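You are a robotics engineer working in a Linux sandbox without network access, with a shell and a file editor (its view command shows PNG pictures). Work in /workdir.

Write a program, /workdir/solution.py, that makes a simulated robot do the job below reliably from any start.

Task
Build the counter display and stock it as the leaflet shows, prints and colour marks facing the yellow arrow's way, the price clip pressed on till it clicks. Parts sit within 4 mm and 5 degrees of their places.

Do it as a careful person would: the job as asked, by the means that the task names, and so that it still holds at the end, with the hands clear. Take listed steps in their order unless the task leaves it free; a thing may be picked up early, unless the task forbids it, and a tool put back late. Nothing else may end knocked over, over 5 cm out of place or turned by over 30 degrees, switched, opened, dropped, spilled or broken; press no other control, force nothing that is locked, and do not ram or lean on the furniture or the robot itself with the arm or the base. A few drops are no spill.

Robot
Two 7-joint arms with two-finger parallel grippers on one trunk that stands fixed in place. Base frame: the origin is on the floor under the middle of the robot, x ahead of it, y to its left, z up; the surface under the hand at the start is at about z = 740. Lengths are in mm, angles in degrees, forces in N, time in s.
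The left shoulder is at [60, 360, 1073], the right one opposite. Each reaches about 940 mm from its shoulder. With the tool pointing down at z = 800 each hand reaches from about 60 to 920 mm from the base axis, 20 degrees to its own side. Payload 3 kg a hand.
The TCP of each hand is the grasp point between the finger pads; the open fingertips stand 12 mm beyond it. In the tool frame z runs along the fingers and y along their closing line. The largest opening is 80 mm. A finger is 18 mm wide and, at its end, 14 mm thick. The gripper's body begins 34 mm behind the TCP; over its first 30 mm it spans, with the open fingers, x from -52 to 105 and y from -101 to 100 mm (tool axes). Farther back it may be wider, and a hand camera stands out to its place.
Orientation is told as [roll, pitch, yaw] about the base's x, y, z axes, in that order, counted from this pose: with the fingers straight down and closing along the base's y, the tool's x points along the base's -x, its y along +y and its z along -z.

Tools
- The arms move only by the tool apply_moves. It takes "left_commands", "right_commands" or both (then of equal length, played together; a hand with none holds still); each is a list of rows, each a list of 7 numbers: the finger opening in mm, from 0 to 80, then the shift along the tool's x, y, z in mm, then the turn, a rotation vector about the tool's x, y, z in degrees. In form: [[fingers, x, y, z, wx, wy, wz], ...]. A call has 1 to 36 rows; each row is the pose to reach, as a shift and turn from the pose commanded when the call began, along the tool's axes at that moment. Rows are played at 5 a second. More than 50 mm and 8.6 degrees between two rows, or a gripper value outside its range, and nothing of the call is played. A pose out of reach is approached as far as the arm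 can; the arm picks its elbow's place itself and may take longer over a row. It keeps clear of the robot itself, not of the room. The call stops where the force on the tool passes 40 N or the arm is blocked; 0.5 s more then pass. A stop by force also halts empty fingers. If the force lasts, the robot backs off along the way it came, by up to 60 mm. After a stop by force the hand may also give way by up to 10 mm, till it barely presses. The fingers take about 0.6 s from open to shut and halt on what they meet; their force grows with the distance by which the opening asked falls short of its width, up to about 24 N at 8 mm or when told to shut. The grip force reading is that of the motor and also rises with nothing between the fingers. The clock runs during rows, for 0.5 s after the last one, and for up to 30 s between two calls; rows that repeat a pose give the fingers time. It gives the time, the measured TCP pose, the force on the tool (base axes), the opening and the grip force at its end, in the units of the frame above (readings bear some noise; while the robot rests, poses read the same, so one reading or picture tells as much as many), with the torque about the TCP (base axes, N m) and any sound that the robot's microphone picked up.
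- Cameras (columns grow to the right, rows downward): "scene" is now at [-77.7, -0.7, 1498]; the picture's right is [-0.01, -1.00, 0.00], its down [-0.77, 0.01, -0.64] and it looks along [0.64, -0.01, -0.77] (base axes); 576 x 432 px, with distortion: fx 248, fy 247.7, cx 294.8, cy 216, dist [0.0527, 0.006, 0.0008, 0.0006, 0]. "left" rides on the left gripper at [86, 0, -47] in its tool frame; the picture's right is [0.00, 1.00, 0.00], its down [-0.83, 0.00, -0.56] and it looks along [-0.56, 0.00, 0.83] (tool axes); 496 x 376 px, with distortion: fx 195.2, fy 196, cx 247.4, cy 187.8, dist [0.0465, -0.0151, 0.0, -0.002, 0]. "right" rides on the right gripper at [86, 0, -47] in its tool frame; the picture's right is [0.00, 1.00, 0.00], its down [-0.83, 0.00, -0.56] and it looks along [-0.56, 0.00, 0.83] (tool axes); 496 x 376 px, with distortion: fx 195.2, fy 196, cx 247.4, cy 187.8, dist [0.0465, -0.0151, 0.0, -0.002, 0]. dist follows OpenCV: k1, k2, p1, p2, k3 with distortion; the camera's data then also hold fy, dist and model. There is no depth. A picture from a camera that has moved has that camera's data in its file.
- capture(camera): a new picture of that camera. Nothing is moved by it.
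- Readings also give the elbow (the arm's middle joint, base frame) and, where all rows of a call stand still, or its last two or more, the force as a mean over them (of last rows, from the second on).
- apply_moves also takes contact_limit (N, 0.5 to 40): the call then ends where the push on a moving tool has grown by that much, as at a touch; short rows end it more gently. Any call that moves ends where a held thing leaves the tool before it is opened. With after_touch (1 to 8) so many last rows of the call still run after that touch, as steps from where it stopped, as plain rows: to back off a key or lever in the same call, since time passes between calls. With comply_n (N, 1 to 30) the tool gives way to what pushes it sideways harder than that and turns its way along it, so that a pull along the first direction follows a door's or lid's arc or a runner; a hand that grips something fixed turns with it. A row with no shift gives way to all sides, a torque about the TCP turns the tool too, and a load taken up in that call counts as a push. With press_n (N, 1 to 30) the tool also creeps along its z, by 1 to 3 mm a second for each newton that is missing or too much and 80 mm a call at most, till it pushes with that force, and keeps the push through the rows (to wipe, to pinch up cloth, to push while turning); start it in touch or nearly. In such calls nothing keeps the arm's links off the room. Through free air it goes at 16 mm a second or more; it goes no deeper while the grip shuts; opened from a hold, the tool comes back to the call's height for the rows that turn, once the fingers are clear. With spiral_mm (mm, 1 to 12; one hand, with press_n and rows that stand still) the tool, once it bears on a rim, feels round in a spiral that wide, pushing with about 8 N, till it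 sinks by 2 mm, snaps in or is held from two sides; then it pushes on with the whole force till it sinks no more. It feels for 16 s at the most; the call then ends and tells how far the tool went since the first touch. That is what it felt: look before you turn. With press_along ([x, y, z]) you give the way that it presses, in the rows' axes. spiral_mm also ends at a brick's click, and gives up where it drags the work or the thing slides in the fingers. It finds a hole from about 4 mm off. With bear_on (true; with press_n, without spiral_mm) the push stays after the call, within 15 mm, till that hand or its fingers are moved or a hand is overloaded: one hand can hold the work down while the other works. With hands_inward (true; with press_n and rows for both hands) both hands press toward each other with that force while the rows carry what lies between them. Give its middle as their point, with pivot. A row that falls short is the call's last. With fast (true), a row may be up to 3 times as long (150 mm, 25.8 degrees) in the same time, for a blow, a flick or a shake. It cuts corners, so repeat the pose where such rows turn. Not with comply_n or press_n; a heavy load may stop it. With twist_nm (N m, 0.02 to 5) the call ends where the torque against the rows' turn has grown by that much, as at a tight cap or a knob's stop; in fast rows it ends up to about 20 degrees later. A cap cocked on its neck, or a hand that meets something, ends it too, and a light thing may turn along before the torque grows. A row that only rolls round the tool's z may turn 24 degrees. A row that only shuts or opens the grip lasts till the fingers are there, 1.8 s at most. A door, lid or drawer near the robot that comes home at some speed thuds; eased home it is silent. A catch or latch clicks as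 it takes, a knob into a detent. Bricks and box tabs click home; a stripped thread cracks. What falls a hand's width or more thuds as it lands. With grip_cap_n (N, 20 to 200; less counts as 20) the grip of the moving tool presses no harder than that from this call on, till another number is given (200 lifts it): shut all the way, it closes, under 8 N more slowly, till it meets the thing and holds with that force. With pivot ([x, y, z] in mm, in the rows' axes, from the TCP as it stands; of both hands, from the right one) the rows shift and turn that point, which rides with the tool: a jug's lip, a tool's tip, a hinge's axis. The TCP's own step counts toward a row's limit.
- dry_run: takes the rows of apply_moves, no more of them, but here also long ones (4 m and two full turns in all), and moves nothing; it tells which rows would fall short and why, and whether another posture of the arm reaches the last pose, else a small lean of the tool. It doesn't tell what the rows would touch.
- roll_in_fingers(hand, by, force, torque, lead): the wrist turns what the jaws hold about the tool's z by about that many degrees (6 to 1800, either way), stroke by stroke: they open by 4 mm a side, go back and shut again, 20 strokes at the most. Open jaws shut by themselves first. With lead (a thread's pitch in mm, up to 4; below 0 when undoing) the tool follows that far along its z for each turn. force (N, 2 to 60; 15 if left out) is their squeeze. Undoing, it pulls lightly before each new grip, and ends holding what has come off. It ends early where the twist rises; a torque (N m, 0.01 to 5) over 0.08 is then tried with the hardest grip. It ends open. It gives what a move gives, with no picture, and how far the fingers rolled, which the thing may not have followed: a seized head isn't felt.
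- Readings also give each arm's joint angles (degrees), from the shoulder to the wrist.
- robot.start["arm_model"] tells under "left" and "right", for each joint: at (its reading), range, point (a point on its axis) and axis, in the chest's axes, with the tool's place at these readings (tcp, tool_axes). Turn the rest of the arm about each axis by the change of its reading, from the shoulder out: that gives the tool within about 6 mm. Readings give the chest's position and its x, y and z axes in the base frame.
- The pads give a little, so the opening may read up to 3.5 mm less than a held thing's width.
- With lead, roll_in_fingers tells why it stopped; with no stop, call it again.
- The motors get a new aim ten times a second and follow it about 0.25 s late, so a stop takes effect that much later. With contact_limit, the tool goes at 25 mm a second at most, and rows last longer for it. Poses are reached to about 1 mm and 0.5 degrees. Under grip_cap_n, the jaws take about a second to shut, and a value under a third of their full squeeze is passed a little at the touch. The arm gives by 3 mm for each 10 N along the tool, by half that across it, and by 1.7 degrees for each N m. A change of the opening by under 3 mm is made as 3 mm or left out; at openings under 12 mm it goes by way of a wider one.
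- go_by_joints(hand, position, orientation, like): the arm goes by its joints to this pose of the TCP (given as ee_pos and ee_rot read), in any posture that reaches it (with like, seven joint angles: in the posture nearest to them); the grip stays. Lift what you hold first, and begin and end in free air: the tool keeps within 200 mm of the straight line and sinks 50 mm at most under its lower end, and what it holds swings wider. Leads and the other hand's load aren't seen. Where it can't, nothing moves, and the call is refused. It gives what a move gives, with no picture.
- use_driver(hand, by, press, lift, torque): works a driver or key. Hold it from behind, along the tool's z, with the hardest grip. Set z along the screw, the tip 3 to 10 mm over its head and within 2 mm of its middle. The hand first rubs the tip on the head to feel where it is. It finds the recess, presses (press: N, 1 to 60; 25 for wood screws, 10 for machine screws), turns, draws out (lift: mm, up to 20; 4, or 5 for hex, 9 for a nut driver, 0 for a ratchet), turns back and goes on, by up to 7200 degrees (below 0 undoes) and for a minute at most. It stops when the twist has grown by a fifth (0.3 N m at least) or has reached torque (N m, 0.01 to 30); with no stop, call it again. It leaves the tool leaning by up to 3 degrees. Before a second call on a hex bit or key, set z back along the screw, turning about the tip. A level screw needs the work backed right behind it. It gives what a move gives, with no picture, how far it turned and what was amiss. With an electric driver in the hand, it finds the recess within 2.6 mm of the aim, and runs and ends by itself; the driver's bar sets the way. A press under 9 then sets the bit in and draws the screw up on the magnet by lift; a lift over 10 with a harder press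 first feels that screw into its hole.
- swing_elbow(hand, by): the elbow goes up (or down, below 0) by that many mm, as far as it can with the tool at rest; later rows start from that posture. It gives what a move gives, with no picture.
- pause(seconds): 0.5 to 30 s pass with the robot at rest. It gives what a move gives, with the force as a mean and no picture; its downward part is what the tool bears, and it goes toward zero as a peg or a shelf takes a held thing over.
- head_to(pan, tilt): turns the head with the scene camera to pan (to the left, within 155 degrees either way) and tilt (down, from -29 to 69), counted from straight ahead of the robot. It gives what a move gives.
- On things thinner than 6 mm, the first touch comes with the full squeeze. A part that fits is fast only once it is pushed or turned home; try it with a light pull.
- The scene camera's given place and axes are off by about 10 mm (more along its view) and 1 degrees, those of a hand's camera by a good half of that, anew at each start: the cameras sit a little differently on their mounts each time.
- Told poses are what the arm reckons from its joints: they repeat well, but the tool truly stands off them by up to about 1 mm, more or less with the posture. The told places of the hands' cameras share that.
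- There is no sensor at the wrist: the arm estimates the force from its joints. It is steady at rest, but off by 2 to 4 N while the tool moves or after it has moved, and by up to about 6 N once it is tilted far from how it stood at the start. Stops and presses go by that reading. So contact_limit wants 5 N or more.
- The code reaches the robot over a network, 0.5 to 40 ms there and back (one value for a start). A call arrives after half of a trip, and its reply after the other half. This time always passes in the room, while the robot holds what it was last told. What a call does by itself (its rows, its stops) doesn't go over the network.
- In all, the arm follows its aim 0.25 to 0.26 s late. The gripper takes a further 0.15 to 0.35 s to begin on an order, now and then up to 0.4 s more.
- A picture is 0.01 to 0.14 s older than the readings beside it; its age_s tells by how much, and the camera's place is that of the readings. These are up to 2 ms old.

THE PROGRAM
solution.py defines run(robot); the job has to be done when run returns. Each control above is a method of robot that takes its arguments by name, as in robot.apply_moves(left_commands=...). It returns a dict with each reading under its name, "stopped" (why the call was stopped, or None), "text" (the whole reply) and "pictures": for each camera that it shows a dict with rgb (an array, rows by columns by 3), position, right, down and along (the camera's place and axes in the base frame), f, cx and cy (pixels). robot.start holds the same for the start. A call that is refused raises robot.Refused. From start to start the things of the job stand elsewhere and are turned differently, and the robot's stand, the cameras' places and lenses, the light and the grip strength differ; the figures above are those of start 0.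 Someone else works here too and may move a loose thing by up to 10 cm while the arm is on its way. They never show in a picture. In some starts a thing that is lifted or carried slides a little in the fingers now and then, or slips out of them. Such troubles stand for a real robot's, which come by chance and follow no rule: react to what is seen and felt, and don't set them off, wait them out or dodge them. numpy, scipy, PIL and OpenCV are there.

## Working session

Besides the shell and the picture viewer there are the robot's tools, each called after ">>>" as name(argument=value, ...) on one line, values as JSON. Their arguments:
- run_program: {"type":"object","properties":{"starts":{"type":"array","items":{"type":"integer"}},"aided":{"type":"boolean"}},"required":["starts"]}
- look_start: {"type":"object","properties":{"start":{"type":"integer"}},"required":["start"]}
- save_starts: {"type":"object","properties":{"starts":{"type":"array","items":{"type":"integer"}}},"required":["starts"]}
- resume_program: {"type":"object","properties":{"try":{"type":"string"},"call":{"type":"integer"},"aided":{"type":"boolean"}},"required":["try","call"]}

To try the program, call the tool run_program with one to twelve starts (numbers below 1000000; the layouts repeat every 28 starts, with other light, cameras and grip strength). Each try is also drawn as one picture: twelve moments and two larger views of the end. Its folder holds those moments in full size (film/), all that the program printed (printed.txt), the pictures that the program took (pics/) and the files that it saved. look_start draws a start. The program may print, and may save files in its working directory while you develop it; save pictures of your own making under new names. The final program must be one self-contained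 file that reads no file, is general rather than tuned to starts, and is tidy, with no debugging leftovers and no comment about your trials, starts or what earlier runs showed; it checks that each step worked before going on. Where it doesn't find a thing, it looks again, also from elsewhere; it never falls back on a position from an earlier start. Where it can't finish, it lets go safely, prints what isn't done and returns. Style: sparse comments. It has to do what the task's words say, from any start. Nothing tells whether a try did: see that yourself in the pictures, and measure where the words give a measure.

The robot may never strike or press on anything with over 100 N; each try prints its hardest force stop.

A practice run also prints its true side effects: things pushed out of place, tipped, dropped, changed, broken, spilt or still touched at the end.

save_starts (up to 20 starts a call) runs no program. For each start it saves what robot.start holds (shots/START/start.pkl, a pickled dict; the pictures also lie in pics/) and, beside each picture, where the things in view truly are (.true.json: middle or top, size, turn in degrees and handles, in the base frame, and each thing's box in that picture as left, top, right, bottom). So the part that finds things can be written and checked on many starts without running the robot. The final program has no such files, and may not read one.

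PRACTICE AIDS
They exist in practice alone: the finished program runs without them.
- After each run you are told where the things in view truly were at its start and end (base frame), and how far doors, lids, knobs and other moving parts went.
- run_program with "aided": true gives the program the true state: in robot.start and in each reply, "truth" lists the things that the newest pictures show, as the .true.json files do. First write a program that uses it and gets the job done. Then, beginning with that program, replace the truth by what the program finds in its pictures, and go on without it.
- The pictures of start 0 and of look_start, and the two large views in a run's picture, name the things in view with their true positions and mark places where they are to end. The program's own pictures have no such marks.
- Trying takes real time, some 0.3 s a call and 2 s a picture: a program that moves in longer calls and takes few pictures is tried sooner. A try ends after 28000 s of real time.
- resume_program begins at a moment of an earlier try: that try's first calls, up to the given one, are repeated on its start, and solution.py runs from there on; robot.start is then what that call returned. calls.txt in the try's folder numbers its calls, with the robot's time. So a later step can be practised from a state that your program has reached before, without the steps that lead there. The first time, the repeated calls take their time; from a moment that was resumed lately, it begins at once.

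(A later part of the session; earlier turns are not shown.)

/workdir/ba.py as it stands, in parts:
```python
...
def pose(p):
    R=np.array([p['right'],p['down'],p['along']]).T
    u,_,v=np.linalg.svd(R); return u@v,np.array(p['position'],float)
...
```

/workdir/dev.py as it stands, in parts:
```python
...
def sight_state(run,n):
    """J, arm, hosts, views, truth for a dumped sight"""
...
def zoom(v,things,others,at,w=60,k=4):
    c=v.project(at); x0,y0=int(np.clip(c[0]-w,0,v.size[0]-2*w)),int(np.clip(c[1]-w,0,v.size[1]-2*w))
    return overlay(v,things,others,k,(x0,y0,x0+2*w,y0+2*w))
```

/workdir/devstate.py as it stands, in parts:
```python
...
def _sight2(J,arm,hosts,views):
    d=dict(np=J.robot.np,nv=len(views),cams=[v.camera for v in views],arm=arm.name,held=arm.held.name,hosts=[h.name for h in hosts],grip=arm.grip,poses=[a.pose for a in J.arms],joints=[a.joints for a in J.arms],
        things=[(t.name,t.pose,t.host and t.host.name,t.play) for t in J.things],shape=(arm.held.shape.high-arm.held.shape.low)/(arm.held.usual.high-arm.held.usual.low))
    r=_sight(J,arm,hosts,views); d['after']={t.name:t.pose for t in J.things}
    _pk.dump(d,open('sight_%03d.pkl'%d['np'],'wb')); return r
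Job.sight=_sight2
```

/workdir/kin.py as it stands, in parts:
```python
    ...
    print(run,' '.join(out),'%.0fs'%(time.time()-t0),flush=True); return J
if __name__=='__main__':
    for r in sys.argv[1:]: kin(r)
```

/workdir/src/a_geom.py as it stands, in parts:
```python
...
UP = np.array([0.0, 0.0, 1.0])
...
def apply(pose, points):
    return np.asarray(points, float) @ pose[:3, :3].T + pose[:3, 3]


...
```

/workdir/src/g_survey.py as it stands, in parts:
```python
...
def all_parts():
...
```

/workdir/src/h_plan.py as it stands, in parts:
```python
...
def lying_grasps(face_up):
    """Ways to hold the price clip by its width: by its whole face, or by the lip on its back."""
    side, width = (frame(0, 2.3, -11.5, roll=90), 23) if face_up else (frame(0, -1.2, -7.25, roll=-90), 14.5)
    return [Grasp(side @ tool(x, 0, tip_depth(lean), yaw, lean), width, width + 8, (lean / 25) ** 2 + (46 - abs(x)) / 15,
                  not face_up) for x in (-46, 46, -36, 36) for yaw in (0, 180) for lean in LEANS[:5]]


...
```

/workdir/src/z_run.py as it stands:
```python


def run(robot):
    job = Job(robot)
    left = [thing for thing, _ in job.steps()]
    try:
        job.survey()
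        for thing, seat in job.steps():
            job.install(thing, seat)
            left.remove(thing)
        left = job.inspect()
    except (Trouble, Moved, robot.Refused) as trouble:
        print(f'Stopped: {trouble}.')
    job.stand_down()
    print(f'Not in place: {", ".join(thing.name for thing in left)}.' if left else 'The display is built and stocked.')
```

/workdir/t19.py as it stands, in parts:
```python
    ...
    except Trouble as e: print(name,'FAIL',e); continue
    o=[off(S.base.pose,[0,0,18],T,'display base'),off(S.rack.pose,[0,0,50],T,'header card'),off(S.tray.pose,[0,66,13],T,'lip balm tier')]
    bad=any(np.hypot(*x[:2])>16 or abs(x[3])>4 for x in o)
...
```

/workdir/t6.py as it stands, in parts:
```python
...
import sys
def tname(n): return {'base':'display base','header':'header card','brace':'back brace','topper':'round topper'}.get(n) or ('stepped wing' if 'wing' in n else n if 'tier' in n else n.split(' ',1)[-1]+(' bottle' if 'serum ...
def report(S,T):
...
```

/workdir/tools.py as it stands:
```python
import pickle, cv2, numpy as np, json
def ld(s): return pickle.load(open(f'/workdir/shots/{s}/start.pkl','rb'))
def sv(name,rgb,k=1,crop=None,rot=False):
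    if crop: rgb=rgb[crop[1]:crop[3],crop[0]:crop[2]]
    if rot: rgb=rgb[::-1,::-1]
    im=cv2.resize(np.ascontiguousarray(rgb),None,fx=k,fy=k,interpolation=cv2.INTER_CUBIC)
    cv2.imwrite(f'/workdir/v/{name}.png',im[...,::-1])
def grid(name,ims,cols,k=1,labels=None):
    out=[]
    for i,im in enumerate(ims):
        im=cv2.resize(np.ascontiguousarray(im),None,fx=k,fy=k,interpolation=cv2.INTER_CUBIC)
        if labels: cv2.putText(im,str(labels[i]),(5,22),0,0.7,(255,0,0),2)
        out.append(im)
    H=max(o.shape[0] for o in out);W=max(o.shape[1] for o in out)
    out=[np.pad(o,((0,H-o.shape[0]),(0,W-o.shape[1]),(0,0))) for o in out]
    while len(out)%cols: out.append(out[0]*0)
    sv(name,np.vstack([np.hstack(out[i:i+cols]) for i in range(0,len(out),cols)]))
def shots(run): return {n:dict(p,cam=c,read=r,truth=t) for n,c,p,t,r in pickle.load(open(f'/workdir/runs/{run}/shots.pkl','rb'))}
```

View /workdir/v/a.png

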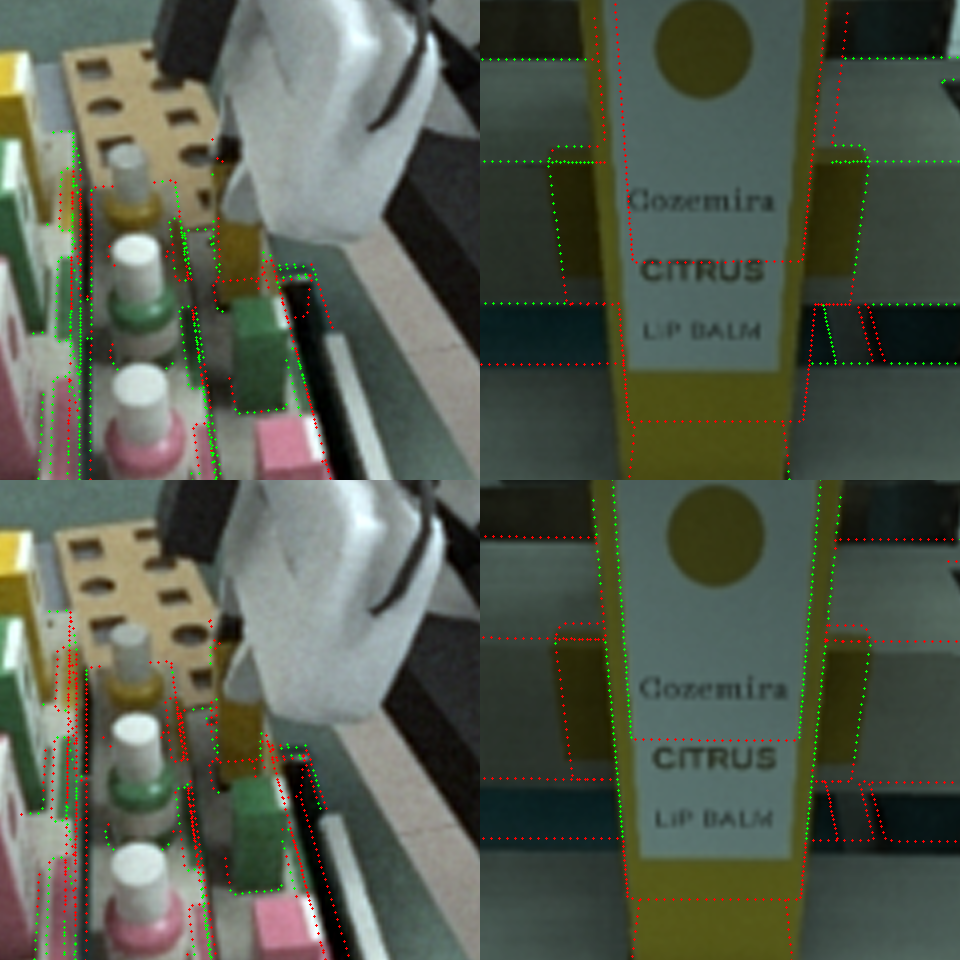

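```bash
cd /workdir; cat > t22.py <<'E'
from dev import *
import sys
NAMES={'wing':'stepped wing','brace':'back brace','header':'header card','topper':'round topper','tier':None,'cream':'cream carton','serum':'serum bottle','balm':'lip balm carton','clip':'price clip'}
def err(t,pose,T):
    nm=NAMES[t.name.split()[-1]] or t.name; c=[q for q in T or [] if q['name']==nm]; m=apply(pose,t.usual.middle)
    c=[q for q in c if np.linalg.norm(m-q['centre'])<25]
    if not c: return None
    q=min(c,key=lambda q:np.linalg.norm(m-q['centre'])); return np.r_[(m-q['centre'])@pose[:3,:3],np.degrees(np.arccos(min(1,pose[2,2]))),q['tilt']]
if __name__=='__main__':
  P=all_parts(); S=collections.defaultdict(list)
  for f in sorted(glob.glob('/workdir/runs/%s*/sight_*.pkl'%sys.argv[1])):
    d=pickle.load(open(f,'rb')); T=pickle.load(open(f.replace('sight_%03d'%d['np'],'p%03d'%(d['np']-1)),'rb'))['truth']; t=P[d['held']]
    e0=err(t,{n:p for n,p,*_ in d['things']}[t.name],T); e1=err(t,d['after'][t.name],T)
    if e1 is None or e0 is None: continue
    S[t.name.split()[-1]].append(np.r_[e0,e1])
    if abs(e1[:3]).max()>1.8 or abs(e0[:3]).max()>1.8 or abs(e1[3]-e1[4])>2.5 or e1[4]>2: print(f.split('/')[-2][4:],d['np'],t.name,e0.round(1),e1[:4].round(1))
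  for k,v in S.items(): v=np.array(v); print(k,len(v),'before',np.median(v[:,:3],0).round(1),'after',np.median(v[:,5:8],0).round(1),np.median(abs(v[:,5:8]),0).round(1))
E
python t22.py 029
```

```text
start11 34 brace [-0.4  0.9  0.5  0.2  0. ] [-0.2  0.4  2.4  1.9]
start11 36 brace [-0.1 -0.3  1.9  0.   2. ] [-0.2 -0.2 -0.1  1.1]
start11 46 lip balm tier [ 2.  -1.2  0.3  0.2  1. ] [ 2.  -1.1  0.3  0.3]
start11 82 pink serum [-2.6 -0.2  0.4  0.7  1. ] [-2.4  0.7  0.8  1.4]
start11 84 pink serum [-2.7  0.7  0.1  0.5  0. ] [-2.4  1.2 -0.3  0.5]
start11 88 green serum [-2.2  0.5 -0.1  1.   1. ] [-2.1  1.5  0.   0.8]
start11 108 green lip balm [-0.3  0.6 -0.3  0.4  0. ] [-0.3  0.  -1.   4.6]
start11 112 green lip balm [ 0.1  0.5 -0.9  0.1  6. ] [-0.1  0.4  0.1  4.8]
start11 120 yellow lip balm [ 0.6 -0.7 14.3  0.3  1. ] [-0.9  0.5 14.3  0.6]
start11 122 yellow lip balm [-1.4 -0.2 14.9  0.3  1. ] [-1.4  0.3 15.   0.2]
start11 124 yellow lip balm [-0.8  0.6 14.9  0.2  1. ] [-0.8  0.6 15.   0.6]
start11 126 yellow lip balm [-1.2  0.6 15.   0.2  1. ] [-1.2  0.7 14.6  0.2]
start11 128 yellow lip balm [-1.1  0.5 14.1  0.2  0. ] [-1.1  0.3 13.7  0.2]
start11 130 yellow lip balm [-1.6  1.  14.1  0.4  0. ] [-1.6  1.1 13.7  0.4]
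start11 132 yellow lip balm [-0.7  1.2 14.   0.4  0. ] [-0.7  1.5 13.7  0.4]
start11 134 yellow lip balm [-1.1  0.8 13.5  0.4  0. ] [-1.1  0.9 13.2  0.3]
start11 136 yellow lip balm [-1.1  1.1 13.4  0.4  0. ] [-1.1  0.8 13.6  0.2]
start12 34 brace [-2.3  1.   0.1  0.1  0. ] [-1.6  0.6  0.3  0.3]
start12 51 cream tier [ 0.1 -1.4  0.1  0.3  0. ] [-0.  -1.9 -0.   0.9]
start12 63 pink cream [ 0.2 -1.3  1.1  0.2  0. ] [-0.1 -2.1  1.1  0.3]
start12 104 pink lip balm [ 0.   0.4 -0.3  0.1  0. ] [ 0.   0.1 -0.7  4.1]
start12 110 green lip balm [-0.2  0.  -0.2  0.3  0. ] [-0.2 -0.7 -0.7  4.3]
start12 116 yellow lip balm [-0.3  0.3 -0.1  0.2  0. ] [-0.3 -0.  -0.7  4.1]
start13 52 serum tier [ 0.1 -0.9  0.2  0.2  0. ] [ 0.1 -1.8 -0.   0.5]
start13 116 yellow lip balm [-0.8  0.8 -0.   0.2  0. ] [-0.9  0.9 -0.7  5.2]
start15 31 near wing [1.1 0.3 3.9 0.1 0. ] [0.5 0.2 0.9 0.3]
start15 111 pink lip balm [-0.3 -1.4  3.1  0.5  1. ] [-0.3  0.2  0.1  0.8]
start15 118 green lip balm [ 0.3 -0.2 13.   0.3  3. ] [ 0.6 -1.6 11.6  1.7]
start15 139 header [ 0.9  0.7 -1.6  0.1  1. ] [ 1.1  0.7 -2.2  0.3]
start15 141 header [ 0.1 -0.2 -2.3  0.1  0. ] [ 0.3 -0.1 -2.5  0.2]
start16 27 near wing [ 0.1  1.7 -0.3  0.1  0. ] [ 0.   1.9 -0.2  0.1]
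start16 38 brace [-1.8  0.4  0.3  0.4  0. ] [-1.   0.5  0.5  0.4]
start16 100 pink lip balm [-0.1 -0.6  0.2  0.2  0. ] [ 0.   0.5 -0.4  4.4]
start16 102 pink lip balm [ 1.   1.  -1.3  0.3  4. ] [ 1.   1.  -1.3  0.4]
start16 104 pink lip balm [ 0.3  1.5 -0.7  0.5  4. ] [ 0.3  1.2 -0.7  0.7]
start16 122 header [-2.   0.3 -0.   0.4  0. ] [-1.   0.4 -0.9  0.8]
start16 128 topper [ 2.1  0.6 -0.3  0.4  1. ] [ 1.9  0.7 -0.4  0.5]
start8 36 brace [ 1.3 -0.2 -3.7  0.3  4. ] [ 0.3 -0.1 -0.8  2.5]
start8 47 lip balm tier [ 1.9 -1.2 -0.2  0.1  0. ] [ 2.2 -1.4 -0.   0.9]
start8 118 green lip balm [ 0.1  0.9 -0.   0.1  0. ] [0.2 1.  0.1 3.1]
start8 120 green lip balm [0.3 0.8 0.2 0.2 3. ] [0.3 0.5 0.2 0.2]
wing 24 before [-0.   0.5  0.1] after [-0.   0.4  0.2] [0.3 0.5 0.3]
brace 16 before [-0.3  0.   0.1] after [-0.2  0.  -0.1] [0.4 0.3 0.4]
tier 43 before [ 0.1 -0.6  0.1] after [ 0.1 -1.   0.2] [0.6 1.  0.3]
cream 14 before [ 0.  -0.5 -0. ] after [-0.2 -0.1 -0. ] [0.3 0.8 0.3]
serum 36 before [ 0.4  0.1 -0.2] after [ 0.3  0.1 -0.1] [0.7 0.5 0.3]
balm 51 before [-0.1  0.4  0. ] after [-0.2  0.6  0.1] [0.5 0.6 0.5]
header 12 before [-0.2  0.3 -0.6] after [ 0.2  0.4 -0.9] [0.5 0.4 0.9]
topper 10 before [ 1.1  0.  -0.4] after [ 1.   0.  -0.3] [1.  0.3 0.3]
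```

```bash
cd /workdir; python - <<'E'
from dev import *
ims=[]
for run,n in(('029_start12',104),('029_start13',116)):
    J,arm,hosts,views,T,d=sight_state(run,n); t=arm.held
    for h in hosts: h.pose=d['after'][h.name]
    ims+=[zoom(v,[t,*hosts],J.things,t.pose[:3,3]+30*UP,w,k) for v,w,k in zip(views,(36,72),(6,3))]
    t.pose=d['after'][t.name]; ims+=[zoom(views[1],[t,*hosts],J.things,t.pose[:3,3]+30*UP,72,3)]
grid('a',ims,3,1)
E
```

```text
(no output)
```

View /workdir/v/a.png

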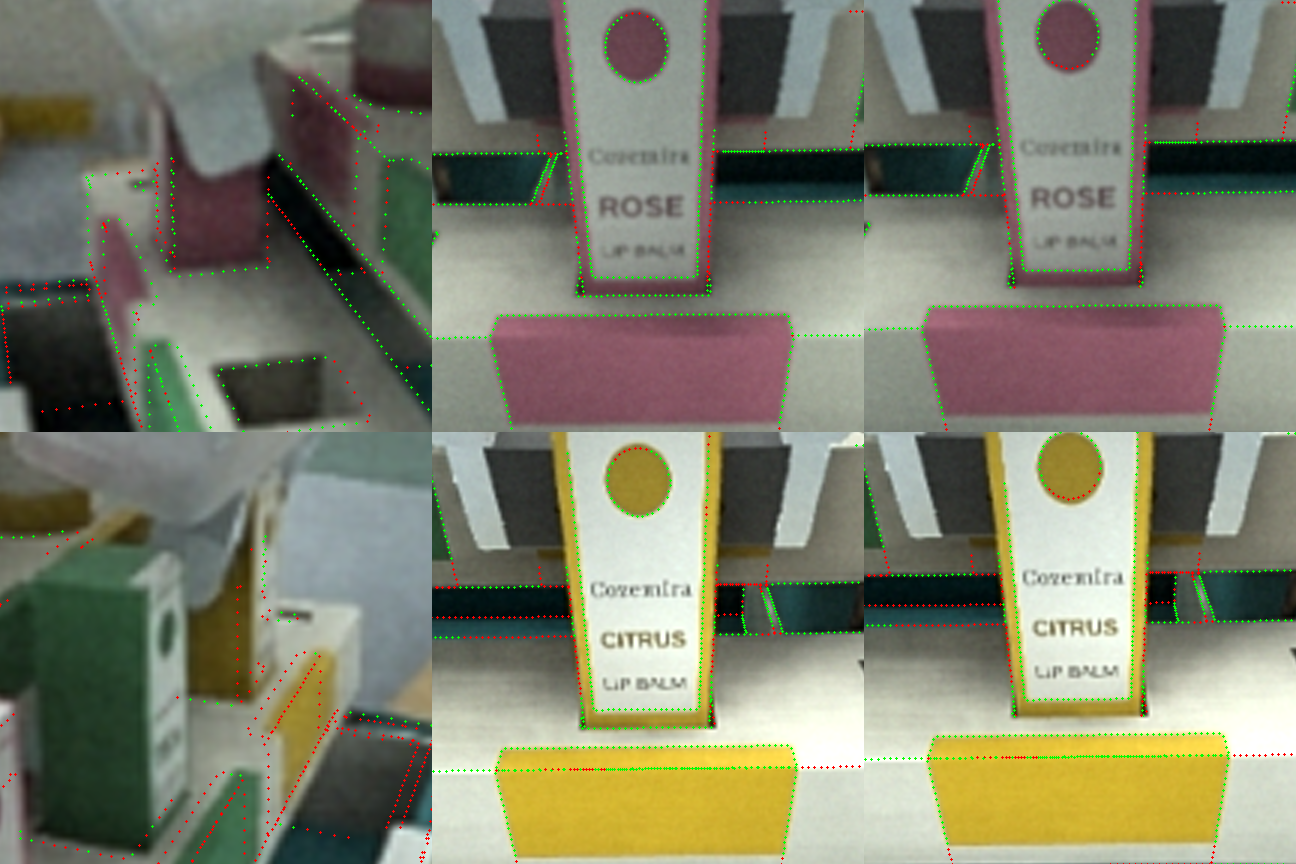

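```bash
cd /workdir && wc -l src/*.py && cat cfg.py && cat build.py
```

```text
   264 src/a_geom.py
   152 src/b_models.py
   277 src/c_vision.py
   175 src/d_search.py
   117 src/e_arm.py
   236 src/f_cell.py
   362 src/g_survey.py
   237 src/h_plan.py
   244 src/i_hands.py
   208 src/j_job.py
    15 src/z_run.py
  2287 total
RESUME=None; STOP=99
import sys,glob,re
src=''.join(open(f).read() for f in sorted(glob.glob('/workdir/src/[a-y]_*.py')))
if len(sys.argv)>1: src+=open('/workdir/devrun.py').read()+''.join(open(f).read() for f in sys.argv[1:])
else:
    src+=open('/workdir/src/z_run.py').read()
    src=re.sub(r'(?m)^ *log\(.*\n','',src); src=re.sub(r'(?m)^( *)r=',r'\1',src)
open('/workdir/solution.py','w').write(src); compile(src,'solution.py','exec'); print(len(src.split('\n')),'lines')
```

```bash
cd /workdir && cat src/i_hands.py
```

```text
# ---------------------------------------------------------------- picking up and putting in

Seat = collections.namedtuple('Seat', 'goal depth hosts play hook', defaults=(0,))
HOVER = 20.0
FIRMLY = (0.5, 0.3, 0.5, 0.4, 0.5, 0.4)
RETRIES = ((0, 0), (0, 0), (0, -1.1), (0, 1.1), (1.1, 0), (-1.1, 0), (0, 0), (1.3, -1.3), (-1.3, 1.3))


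class Handler(Planner):
    """Picks things up and sets them down, looking before and after."""

    home = None

    def nearby(self, thing, views):
        """What shares a holder with a thing and stands close to it, as far as these views show it."""
        return [t for t in self.things if t is not thing and thing.host and thing.host in (t, t.host)
                and np.linalg.norm(t.middle - thing.middle) < t.shape.radius + thing.shape.radius + 30
                and any(view.inside(view.project(t.corners)).mean() > 0.3 for view in views)]

    def recheck(self, thing, views):
        """Brings a thing's pose up to date; it has to be about where it was."""
        before = thing.pose
        evidence = [Evidence(view, [t for t in self.things if t is not thing]) for view in views]
        things = [thing, *self.nearby(thing, views)]
        support, _ = fit(views, things, self.freedoms(things), self.things, (6, 3))[thing]
        log('  recheck',thing.name,'%.2f'%support,untwist(inv(before)@thing.pose))
        if not thing.host:
            stay, found = self.rate(thing, thing.pose, evidence, False), self.search(thing, evidence, (thing.middle, 130))
            if found.merit > 1.3 * stay.merit + 50 and np.linalg.norm(thing.at(found.pose).middle - thing.middle) > 4:
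                thing.pose, support = found.pose, 0
        if support < 0.25 or apart(before, thing.pose)[0] > 9:
            raise Moved(thing, 'is not where it was')

    def lower(self, arm, pose, slow, limit):
        """Goes down to a pose, gently within some spans of height above it. Gives the height left."""
        heights, height = [], arm.aim[2, 3] - pose[2, 3]
        while height > 0:
            gentle = any(low < height < high + 3 for low, high in slow)
            height = max(0, height - (1.2 if gentle else 4.5))
            heights.append(height)
        self.move(arm, *(raised(pose, h) for h in heights), rest=0, bearing=True, contact_limit=limit)
        return arm.pose[2, 3] - pose[2, 3]

    def approach(self, thing, arm, grasp, pick):
        """Brings the open fingers just over a thing, by a last look at it. Gives the pose of the grasp."""
        spin = inv(thing.pose) @ pick
        self.make_room(arm, [pick @ grasp.pose, raised(pick @ grasp.pose, 50)])
        self.fingers(arm, grasp.opening)
        self.travel(arm, raised(pick @ grasp.pose, 50), rest=2)
        self.recheck(thing, [self.picture(arm)])
        thing.pose = thing.pose @ spin
        pose = thing.pose @ grasp.pose
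        self.move(arm, raised(pose, 27), rest=0)
        return pose

    def grip(self, thing, arm, grasp, pick):
        pose = self.approach(thing, arm, grasp, pick)
        if grasp.touch:
            left = self.lower(arm, raised(pose, -3.5), [(0, 14)], 5) - 3.5
            self.move(arm, at_height(pose, max(arm.pose[2, 3] + 1, pose[2, 3] - 1)), bearing=True)
        else:
            left = self.lower(arm, pose, [(10, 24)], 8)
        if left > 2.5:
            self.move(arm, raised(pose, 50))
            raise Moved(thing, 'could not be reached by the fingers')
        if grasp.width and not self.close_on(thing, arm, grasp):
            self.move(arm, raised(arm.aim, 50))
            raise Moved(thing, 'was not between the fingers')
        self.home = thing.pose

    def close_on(self, thing, arm, grasp):
        """Shuts the fingers, and opens them again if they don't meet the width expected."""
        self.fingers(arm, 0)
        if abs(arm.opening - grasp.width + 0.5) > min(4.5, 1 + grasp.width / 4):
            self.fingers(arm, grasp.opening)
            return False
        # The jaws centre and square what they hold, and squash what is hollow.
        slip = untwist(inv(arm.pose) @ thing.pose @ grasp.pose) * [1, 0, 1, 0, 1, 0]
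        arm.held, arm.grip, arm.width = thing, twist(slip) @ inv(grasp.pose), arm.opening
        if thing.hollow and abs(grasp.pose[:3, 1] @ (thing.shape.high - thing.shape.low)) < grasp.width + 1:
            squash = np.clip(1 - (arm.opening + 0.6) / grasp.width, 0, 0.05)
            thing.shape = joined((thing.usual, np.diag([*(1 - squash * abs(grasp.pose[:3, 1])), 1])))
        thing.host = None
        arm.settle(arm.pose)
        return True

    def lift(self, arm):
        self.move(arm, raised(arm.aim, 14), step=4, rest=0, contact_limit=20)

    def let_go(self, arm, opening):
        if arm.held:
            arm.release()
            self.fingers(arm, opening)
        self.move(arm, raised(arm.aim, 22), step=12, rest=0, contact_limit=12)
        self.move(arm, raised(arm.aim, 28), rest=2)

    def watch(self, arm, final):
        """Brings the other hand's camera to where it sees the foot of the held thing from the side, if it can."""
        thing = arm.held
        low, high = thing.shape.low, thing.shape.high
        points = grid_of(thing.pose, *np.c_[low, (low + high) / 2, high][:2], [low[2] - 10, low[2] + 15])
        keep_off = [arm.hand(final, 80), arm.hand(raised(final, 70), 80), thing.at(final @ arm.grip)]
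        try:
            self.aim_at(self.other(arm), points, 180 + 0.25 * thing.shape.radius, azimuth=heading(arm.pose[:, 1]),
                        dip=36, either=True, extra=self.body(arm), keep_off=keep_off)
            return [self.other(arm)]
        except Trouble:
            log('  no watcher')
            return []

    def fit_held(self, arm, views):
        """Fits the held thing from several guesses of how it has slid; it has slid only if that fits plainly better."""
        thing = arm.held
        others = [t for t in self.things if t is not thing]
        still = thing.at(thing.pose)
        best, usual = fit(views, [still], [Free([still], FIRMLY, arm.pose)], others, (3, 2.5), 0)[still]
        near = [(0, 0, 0), (3, 0, 0), (-3, 0, 0), (0, 3, 0), (0, -3, 0), (0, 0, 4), (0, 0, -4)]
        finds = [(best + 0.05, thing.pose)]
        for slides in (near, itertools.product((0, 6, -6), (0, 5, 10), (0, 8, -8, 18, -18))):
            for x, z, turn in slides:
                trial = thing.at(arm.pose @ twist([x, 0, z, 0, turn, 0]) @ arm.grip)
                free = Free([trial], [2, 0.4, 2, 0.6, 2.5, 0.6], arm.pose)
                support, count = fit(views, [trial], [free], others, (10, 4, 2.5), 100)[trial]
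                finds.append((support * min(1, 0.5 + 0.5 * count / (usual + 1))
                              - 0.005 * np.hypot(*apart(thing.pose, trial.pose)), trial.pose))
            support, pose = max(finds, key=lambda find: find[0])
            if support > 0.4:
                break
        log('  held still %.2f slid %.2f'%(best,max(f[0] for f in finds[1:])),untwist(inv(arm.pose)@max(finds[1:],key=lambda f:f[0])[1]@inv(thing.pose)@arm.pose))
        if support > 0.25:
            thing.pose = pose

    def sight(self, arm, hosts, views):
        """Finds how a thing lies in the fingers and how its hosts stand. Gives how far it has slid."""
        thing, before = arm.held, arm.held.pose
        wobbles = [Free([view], [1, 1, 1, 0.15, 0.15, 0.15]) for view in views if view.camera != arm.name]
        if hosts:
            fit(views, hosts, [*self.freedoms(hosts), *wobbles], self.things, (9, 4))
        self.fit_held(arm, views)
        held = Free([thing], FIRMLY, arm.pose)
        supports = fit(views, [thing, *hosts], [held, *self.freedoms(hosts), *wobbles], self.things, (3, 2.5), 0)
        arm.grip = inv(arm.pose) @ thing.pose
        log('  sight',thing.name,untwist(inv(arm.pose)@thing.pose@inv(before)@arm.pose),' '.join('%s %.2f/%d'%(t.name[:7],*r) for t,r in supports.items()))
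        if hosts and max(supports[host][0] for host in hosts) < 0.2:
            raise Moved(self.base, 'is not where it was')
        return np.linalg.norm(thing.corners - thing.at(before).corners, axis=1).max()

    def press_home(self, arm):
        """Pushes harder and harder till there is a click."""
        for _ in range(9):
            if self.clicked() or arm.force[2] > 28:
                break
            self.move(arm, raised(arm.aim, -2), bearing=True)
        return self.clicked()

    def clicked(self):
        return any('snap' in sound or 'click' in sound for sound in self.sounds)

    def descend(self, arm, seat, hand, x, y):
        """Lowers a held thing into its seat. One with a hook first lays its long leg against what it hangs on."""
        if seat.hook:
            self.move(arm, hand(seat.depth + 9, x, y - 2.5), rest=0)
            if self.lower(arm, hand(seat.hook, x, y - 2.5), [(0, 9)], 8) > 2.5:
                return False
            y += 0.5
            self.move(arm, hand(seat.hook, x, y), step=1, bearing=True)
        else:
            self.move(arm, hand(seat.depth + 9, x, y), rest=0)
        self.sounds.clear()
        left = self.lower(arm, hand(-2, x, y), [(seat.depth - 3, seat.depth + 3), (0, 3)], 8) - 2
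        log('  lowered',arm.held.name,'left %.1f'%left)
        return left < 5 and (arm.held is not self.clip or self.press_home(arm))

    def sits(self, thing, seat, slack=1.0):
        """Whether a thing is in its seat, as far as it is known."""
        off = abs(untwist(inv(seat.goal()) @ thing.pose))
        if thing.round:
            off[3:] = np.degrees(np.arccos(min(1, thing.pose[2, 2]))), 0, 0
        log('  sits',thing.name,off)
        return np.linalg.norm(off[:3]) < 3.8 * slack and off[3:].max() < (7 if thing in self.wings else 4.5) * slack

    def insert(self, arm, grasp, seat, spin):
        thing = arm.held
        hosts = [t for t in seat.hosts if t in self.things]

        def hand(lift, x=0, y=0):
            return raised(seat.goal() @ frame(x, y) @ spin, lift) @ inv(arm.grip)

        self.make_room(arm, [hand(0), hand(seat.depth + HOVER)])
        self.travel(arm, hand(seat.depth + HOVER), rest=2)
        watchers = self.watch(arm, hand(0)) + [arm]
        for x, y in RETRIES:
            for _ in range(3):
                if self.sight(arm, hosts, [self.picture(a) for a in watchers]) < 3:
                    break
                self.move(arm, hand(seat.depth + HOVER), step=20, rest=2)
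            if self.descend(arm, seat, hand, x, y):
                self.move(arm, raised(arm.pose, 0.3), rest=1, bearing=True)
                if thing is not self.clip:
                    self.sight(arm, hosts, [self.picture(a) for a in watchers])
                if thing is self.clip or self.sits(thing, seat, 1.4):
                    self.put(thing, at_height(thing.pose, seat.goal()[2, 3]), self.base, seat.play)
                    self.let_go(arm, grasp.opening)
                    return
            self.move(arm, raised(arm.aim, 4), step=2, rest=0, bearing=True)
            self.move(arm, at_height(arm.aim, hand(seat.depth + HOVER)[2, 3]), step=12, rest=2)
        raise Trouble(f'the {thing.name} does not go in')

    def set_down(self, arm, opening, place):
        thing = arm.held
        self.make_room(arm, [place @ inv(arm.grip)])
        self.travel(arm, raised(place, 25) @ inv(arm.grip), rest=2)
        self.sight(arm, [], [self.picture(arm)])
        self.move(arm, raised(place, 12) @ inv(arm.grip), rest=0)
        left = self.lower(arm, raised(place, -4) @ inv(arm.grip), [(0, 7)], 6) - 4
        log('  set down',thing.name,'left %.1f'%left)
        self.put(thing, place)
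        self.let_go(arm, opening)

    def hand_over(self, giver, opening, taker, grasp, meeting):
        """One hand holds a thing in the air, and the other takes it by another grasp."""
        thing = giver.held
        self.travel(giver, meeting @ inv(giver.grip), rest=2)
        self.fingers(taker, grasp.opening)
        for _ in range(3):
            self.travel(taker, thing.pose @ grasp.pose @ frame(0, 0, -40), rest=2)
            view = self.picture(taker)
            self.sight(giver, [], [view, self.picture(giver)])
            view.pose, seen = view.told @ taker.mount, thing.at(thing.pose)
            r=fit([view], [seen], [Free([seen], [1.2, 1.2, 1.2, 0.3, 0.3, 0.3])], radii=(5, 2.5))
            log('  taker sees',untwist(inv(thing.pose)@seen.pose),r[seen])
            pose = seen.pose @ grasp.pose
            self.move(taker, pose @ frame(0, 0, -25), rest=0)
            if not self.move(taker, pose, step=4, contact_limit=6):
                thing.pose = seen.pose
                if self.close_on(thing, taker, grasp):
                    giver.release()
                    self.fingers(giver, opening)
                    self.move(giver, giver.aim @ frame(0, 0, -50), step=12, rest=0)
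                    return
            self.move(taker, pose @ frame(0, 0, -40), step=12)
        raise Trouble(f'the {thing.name} does not pass from hand to hand')
```

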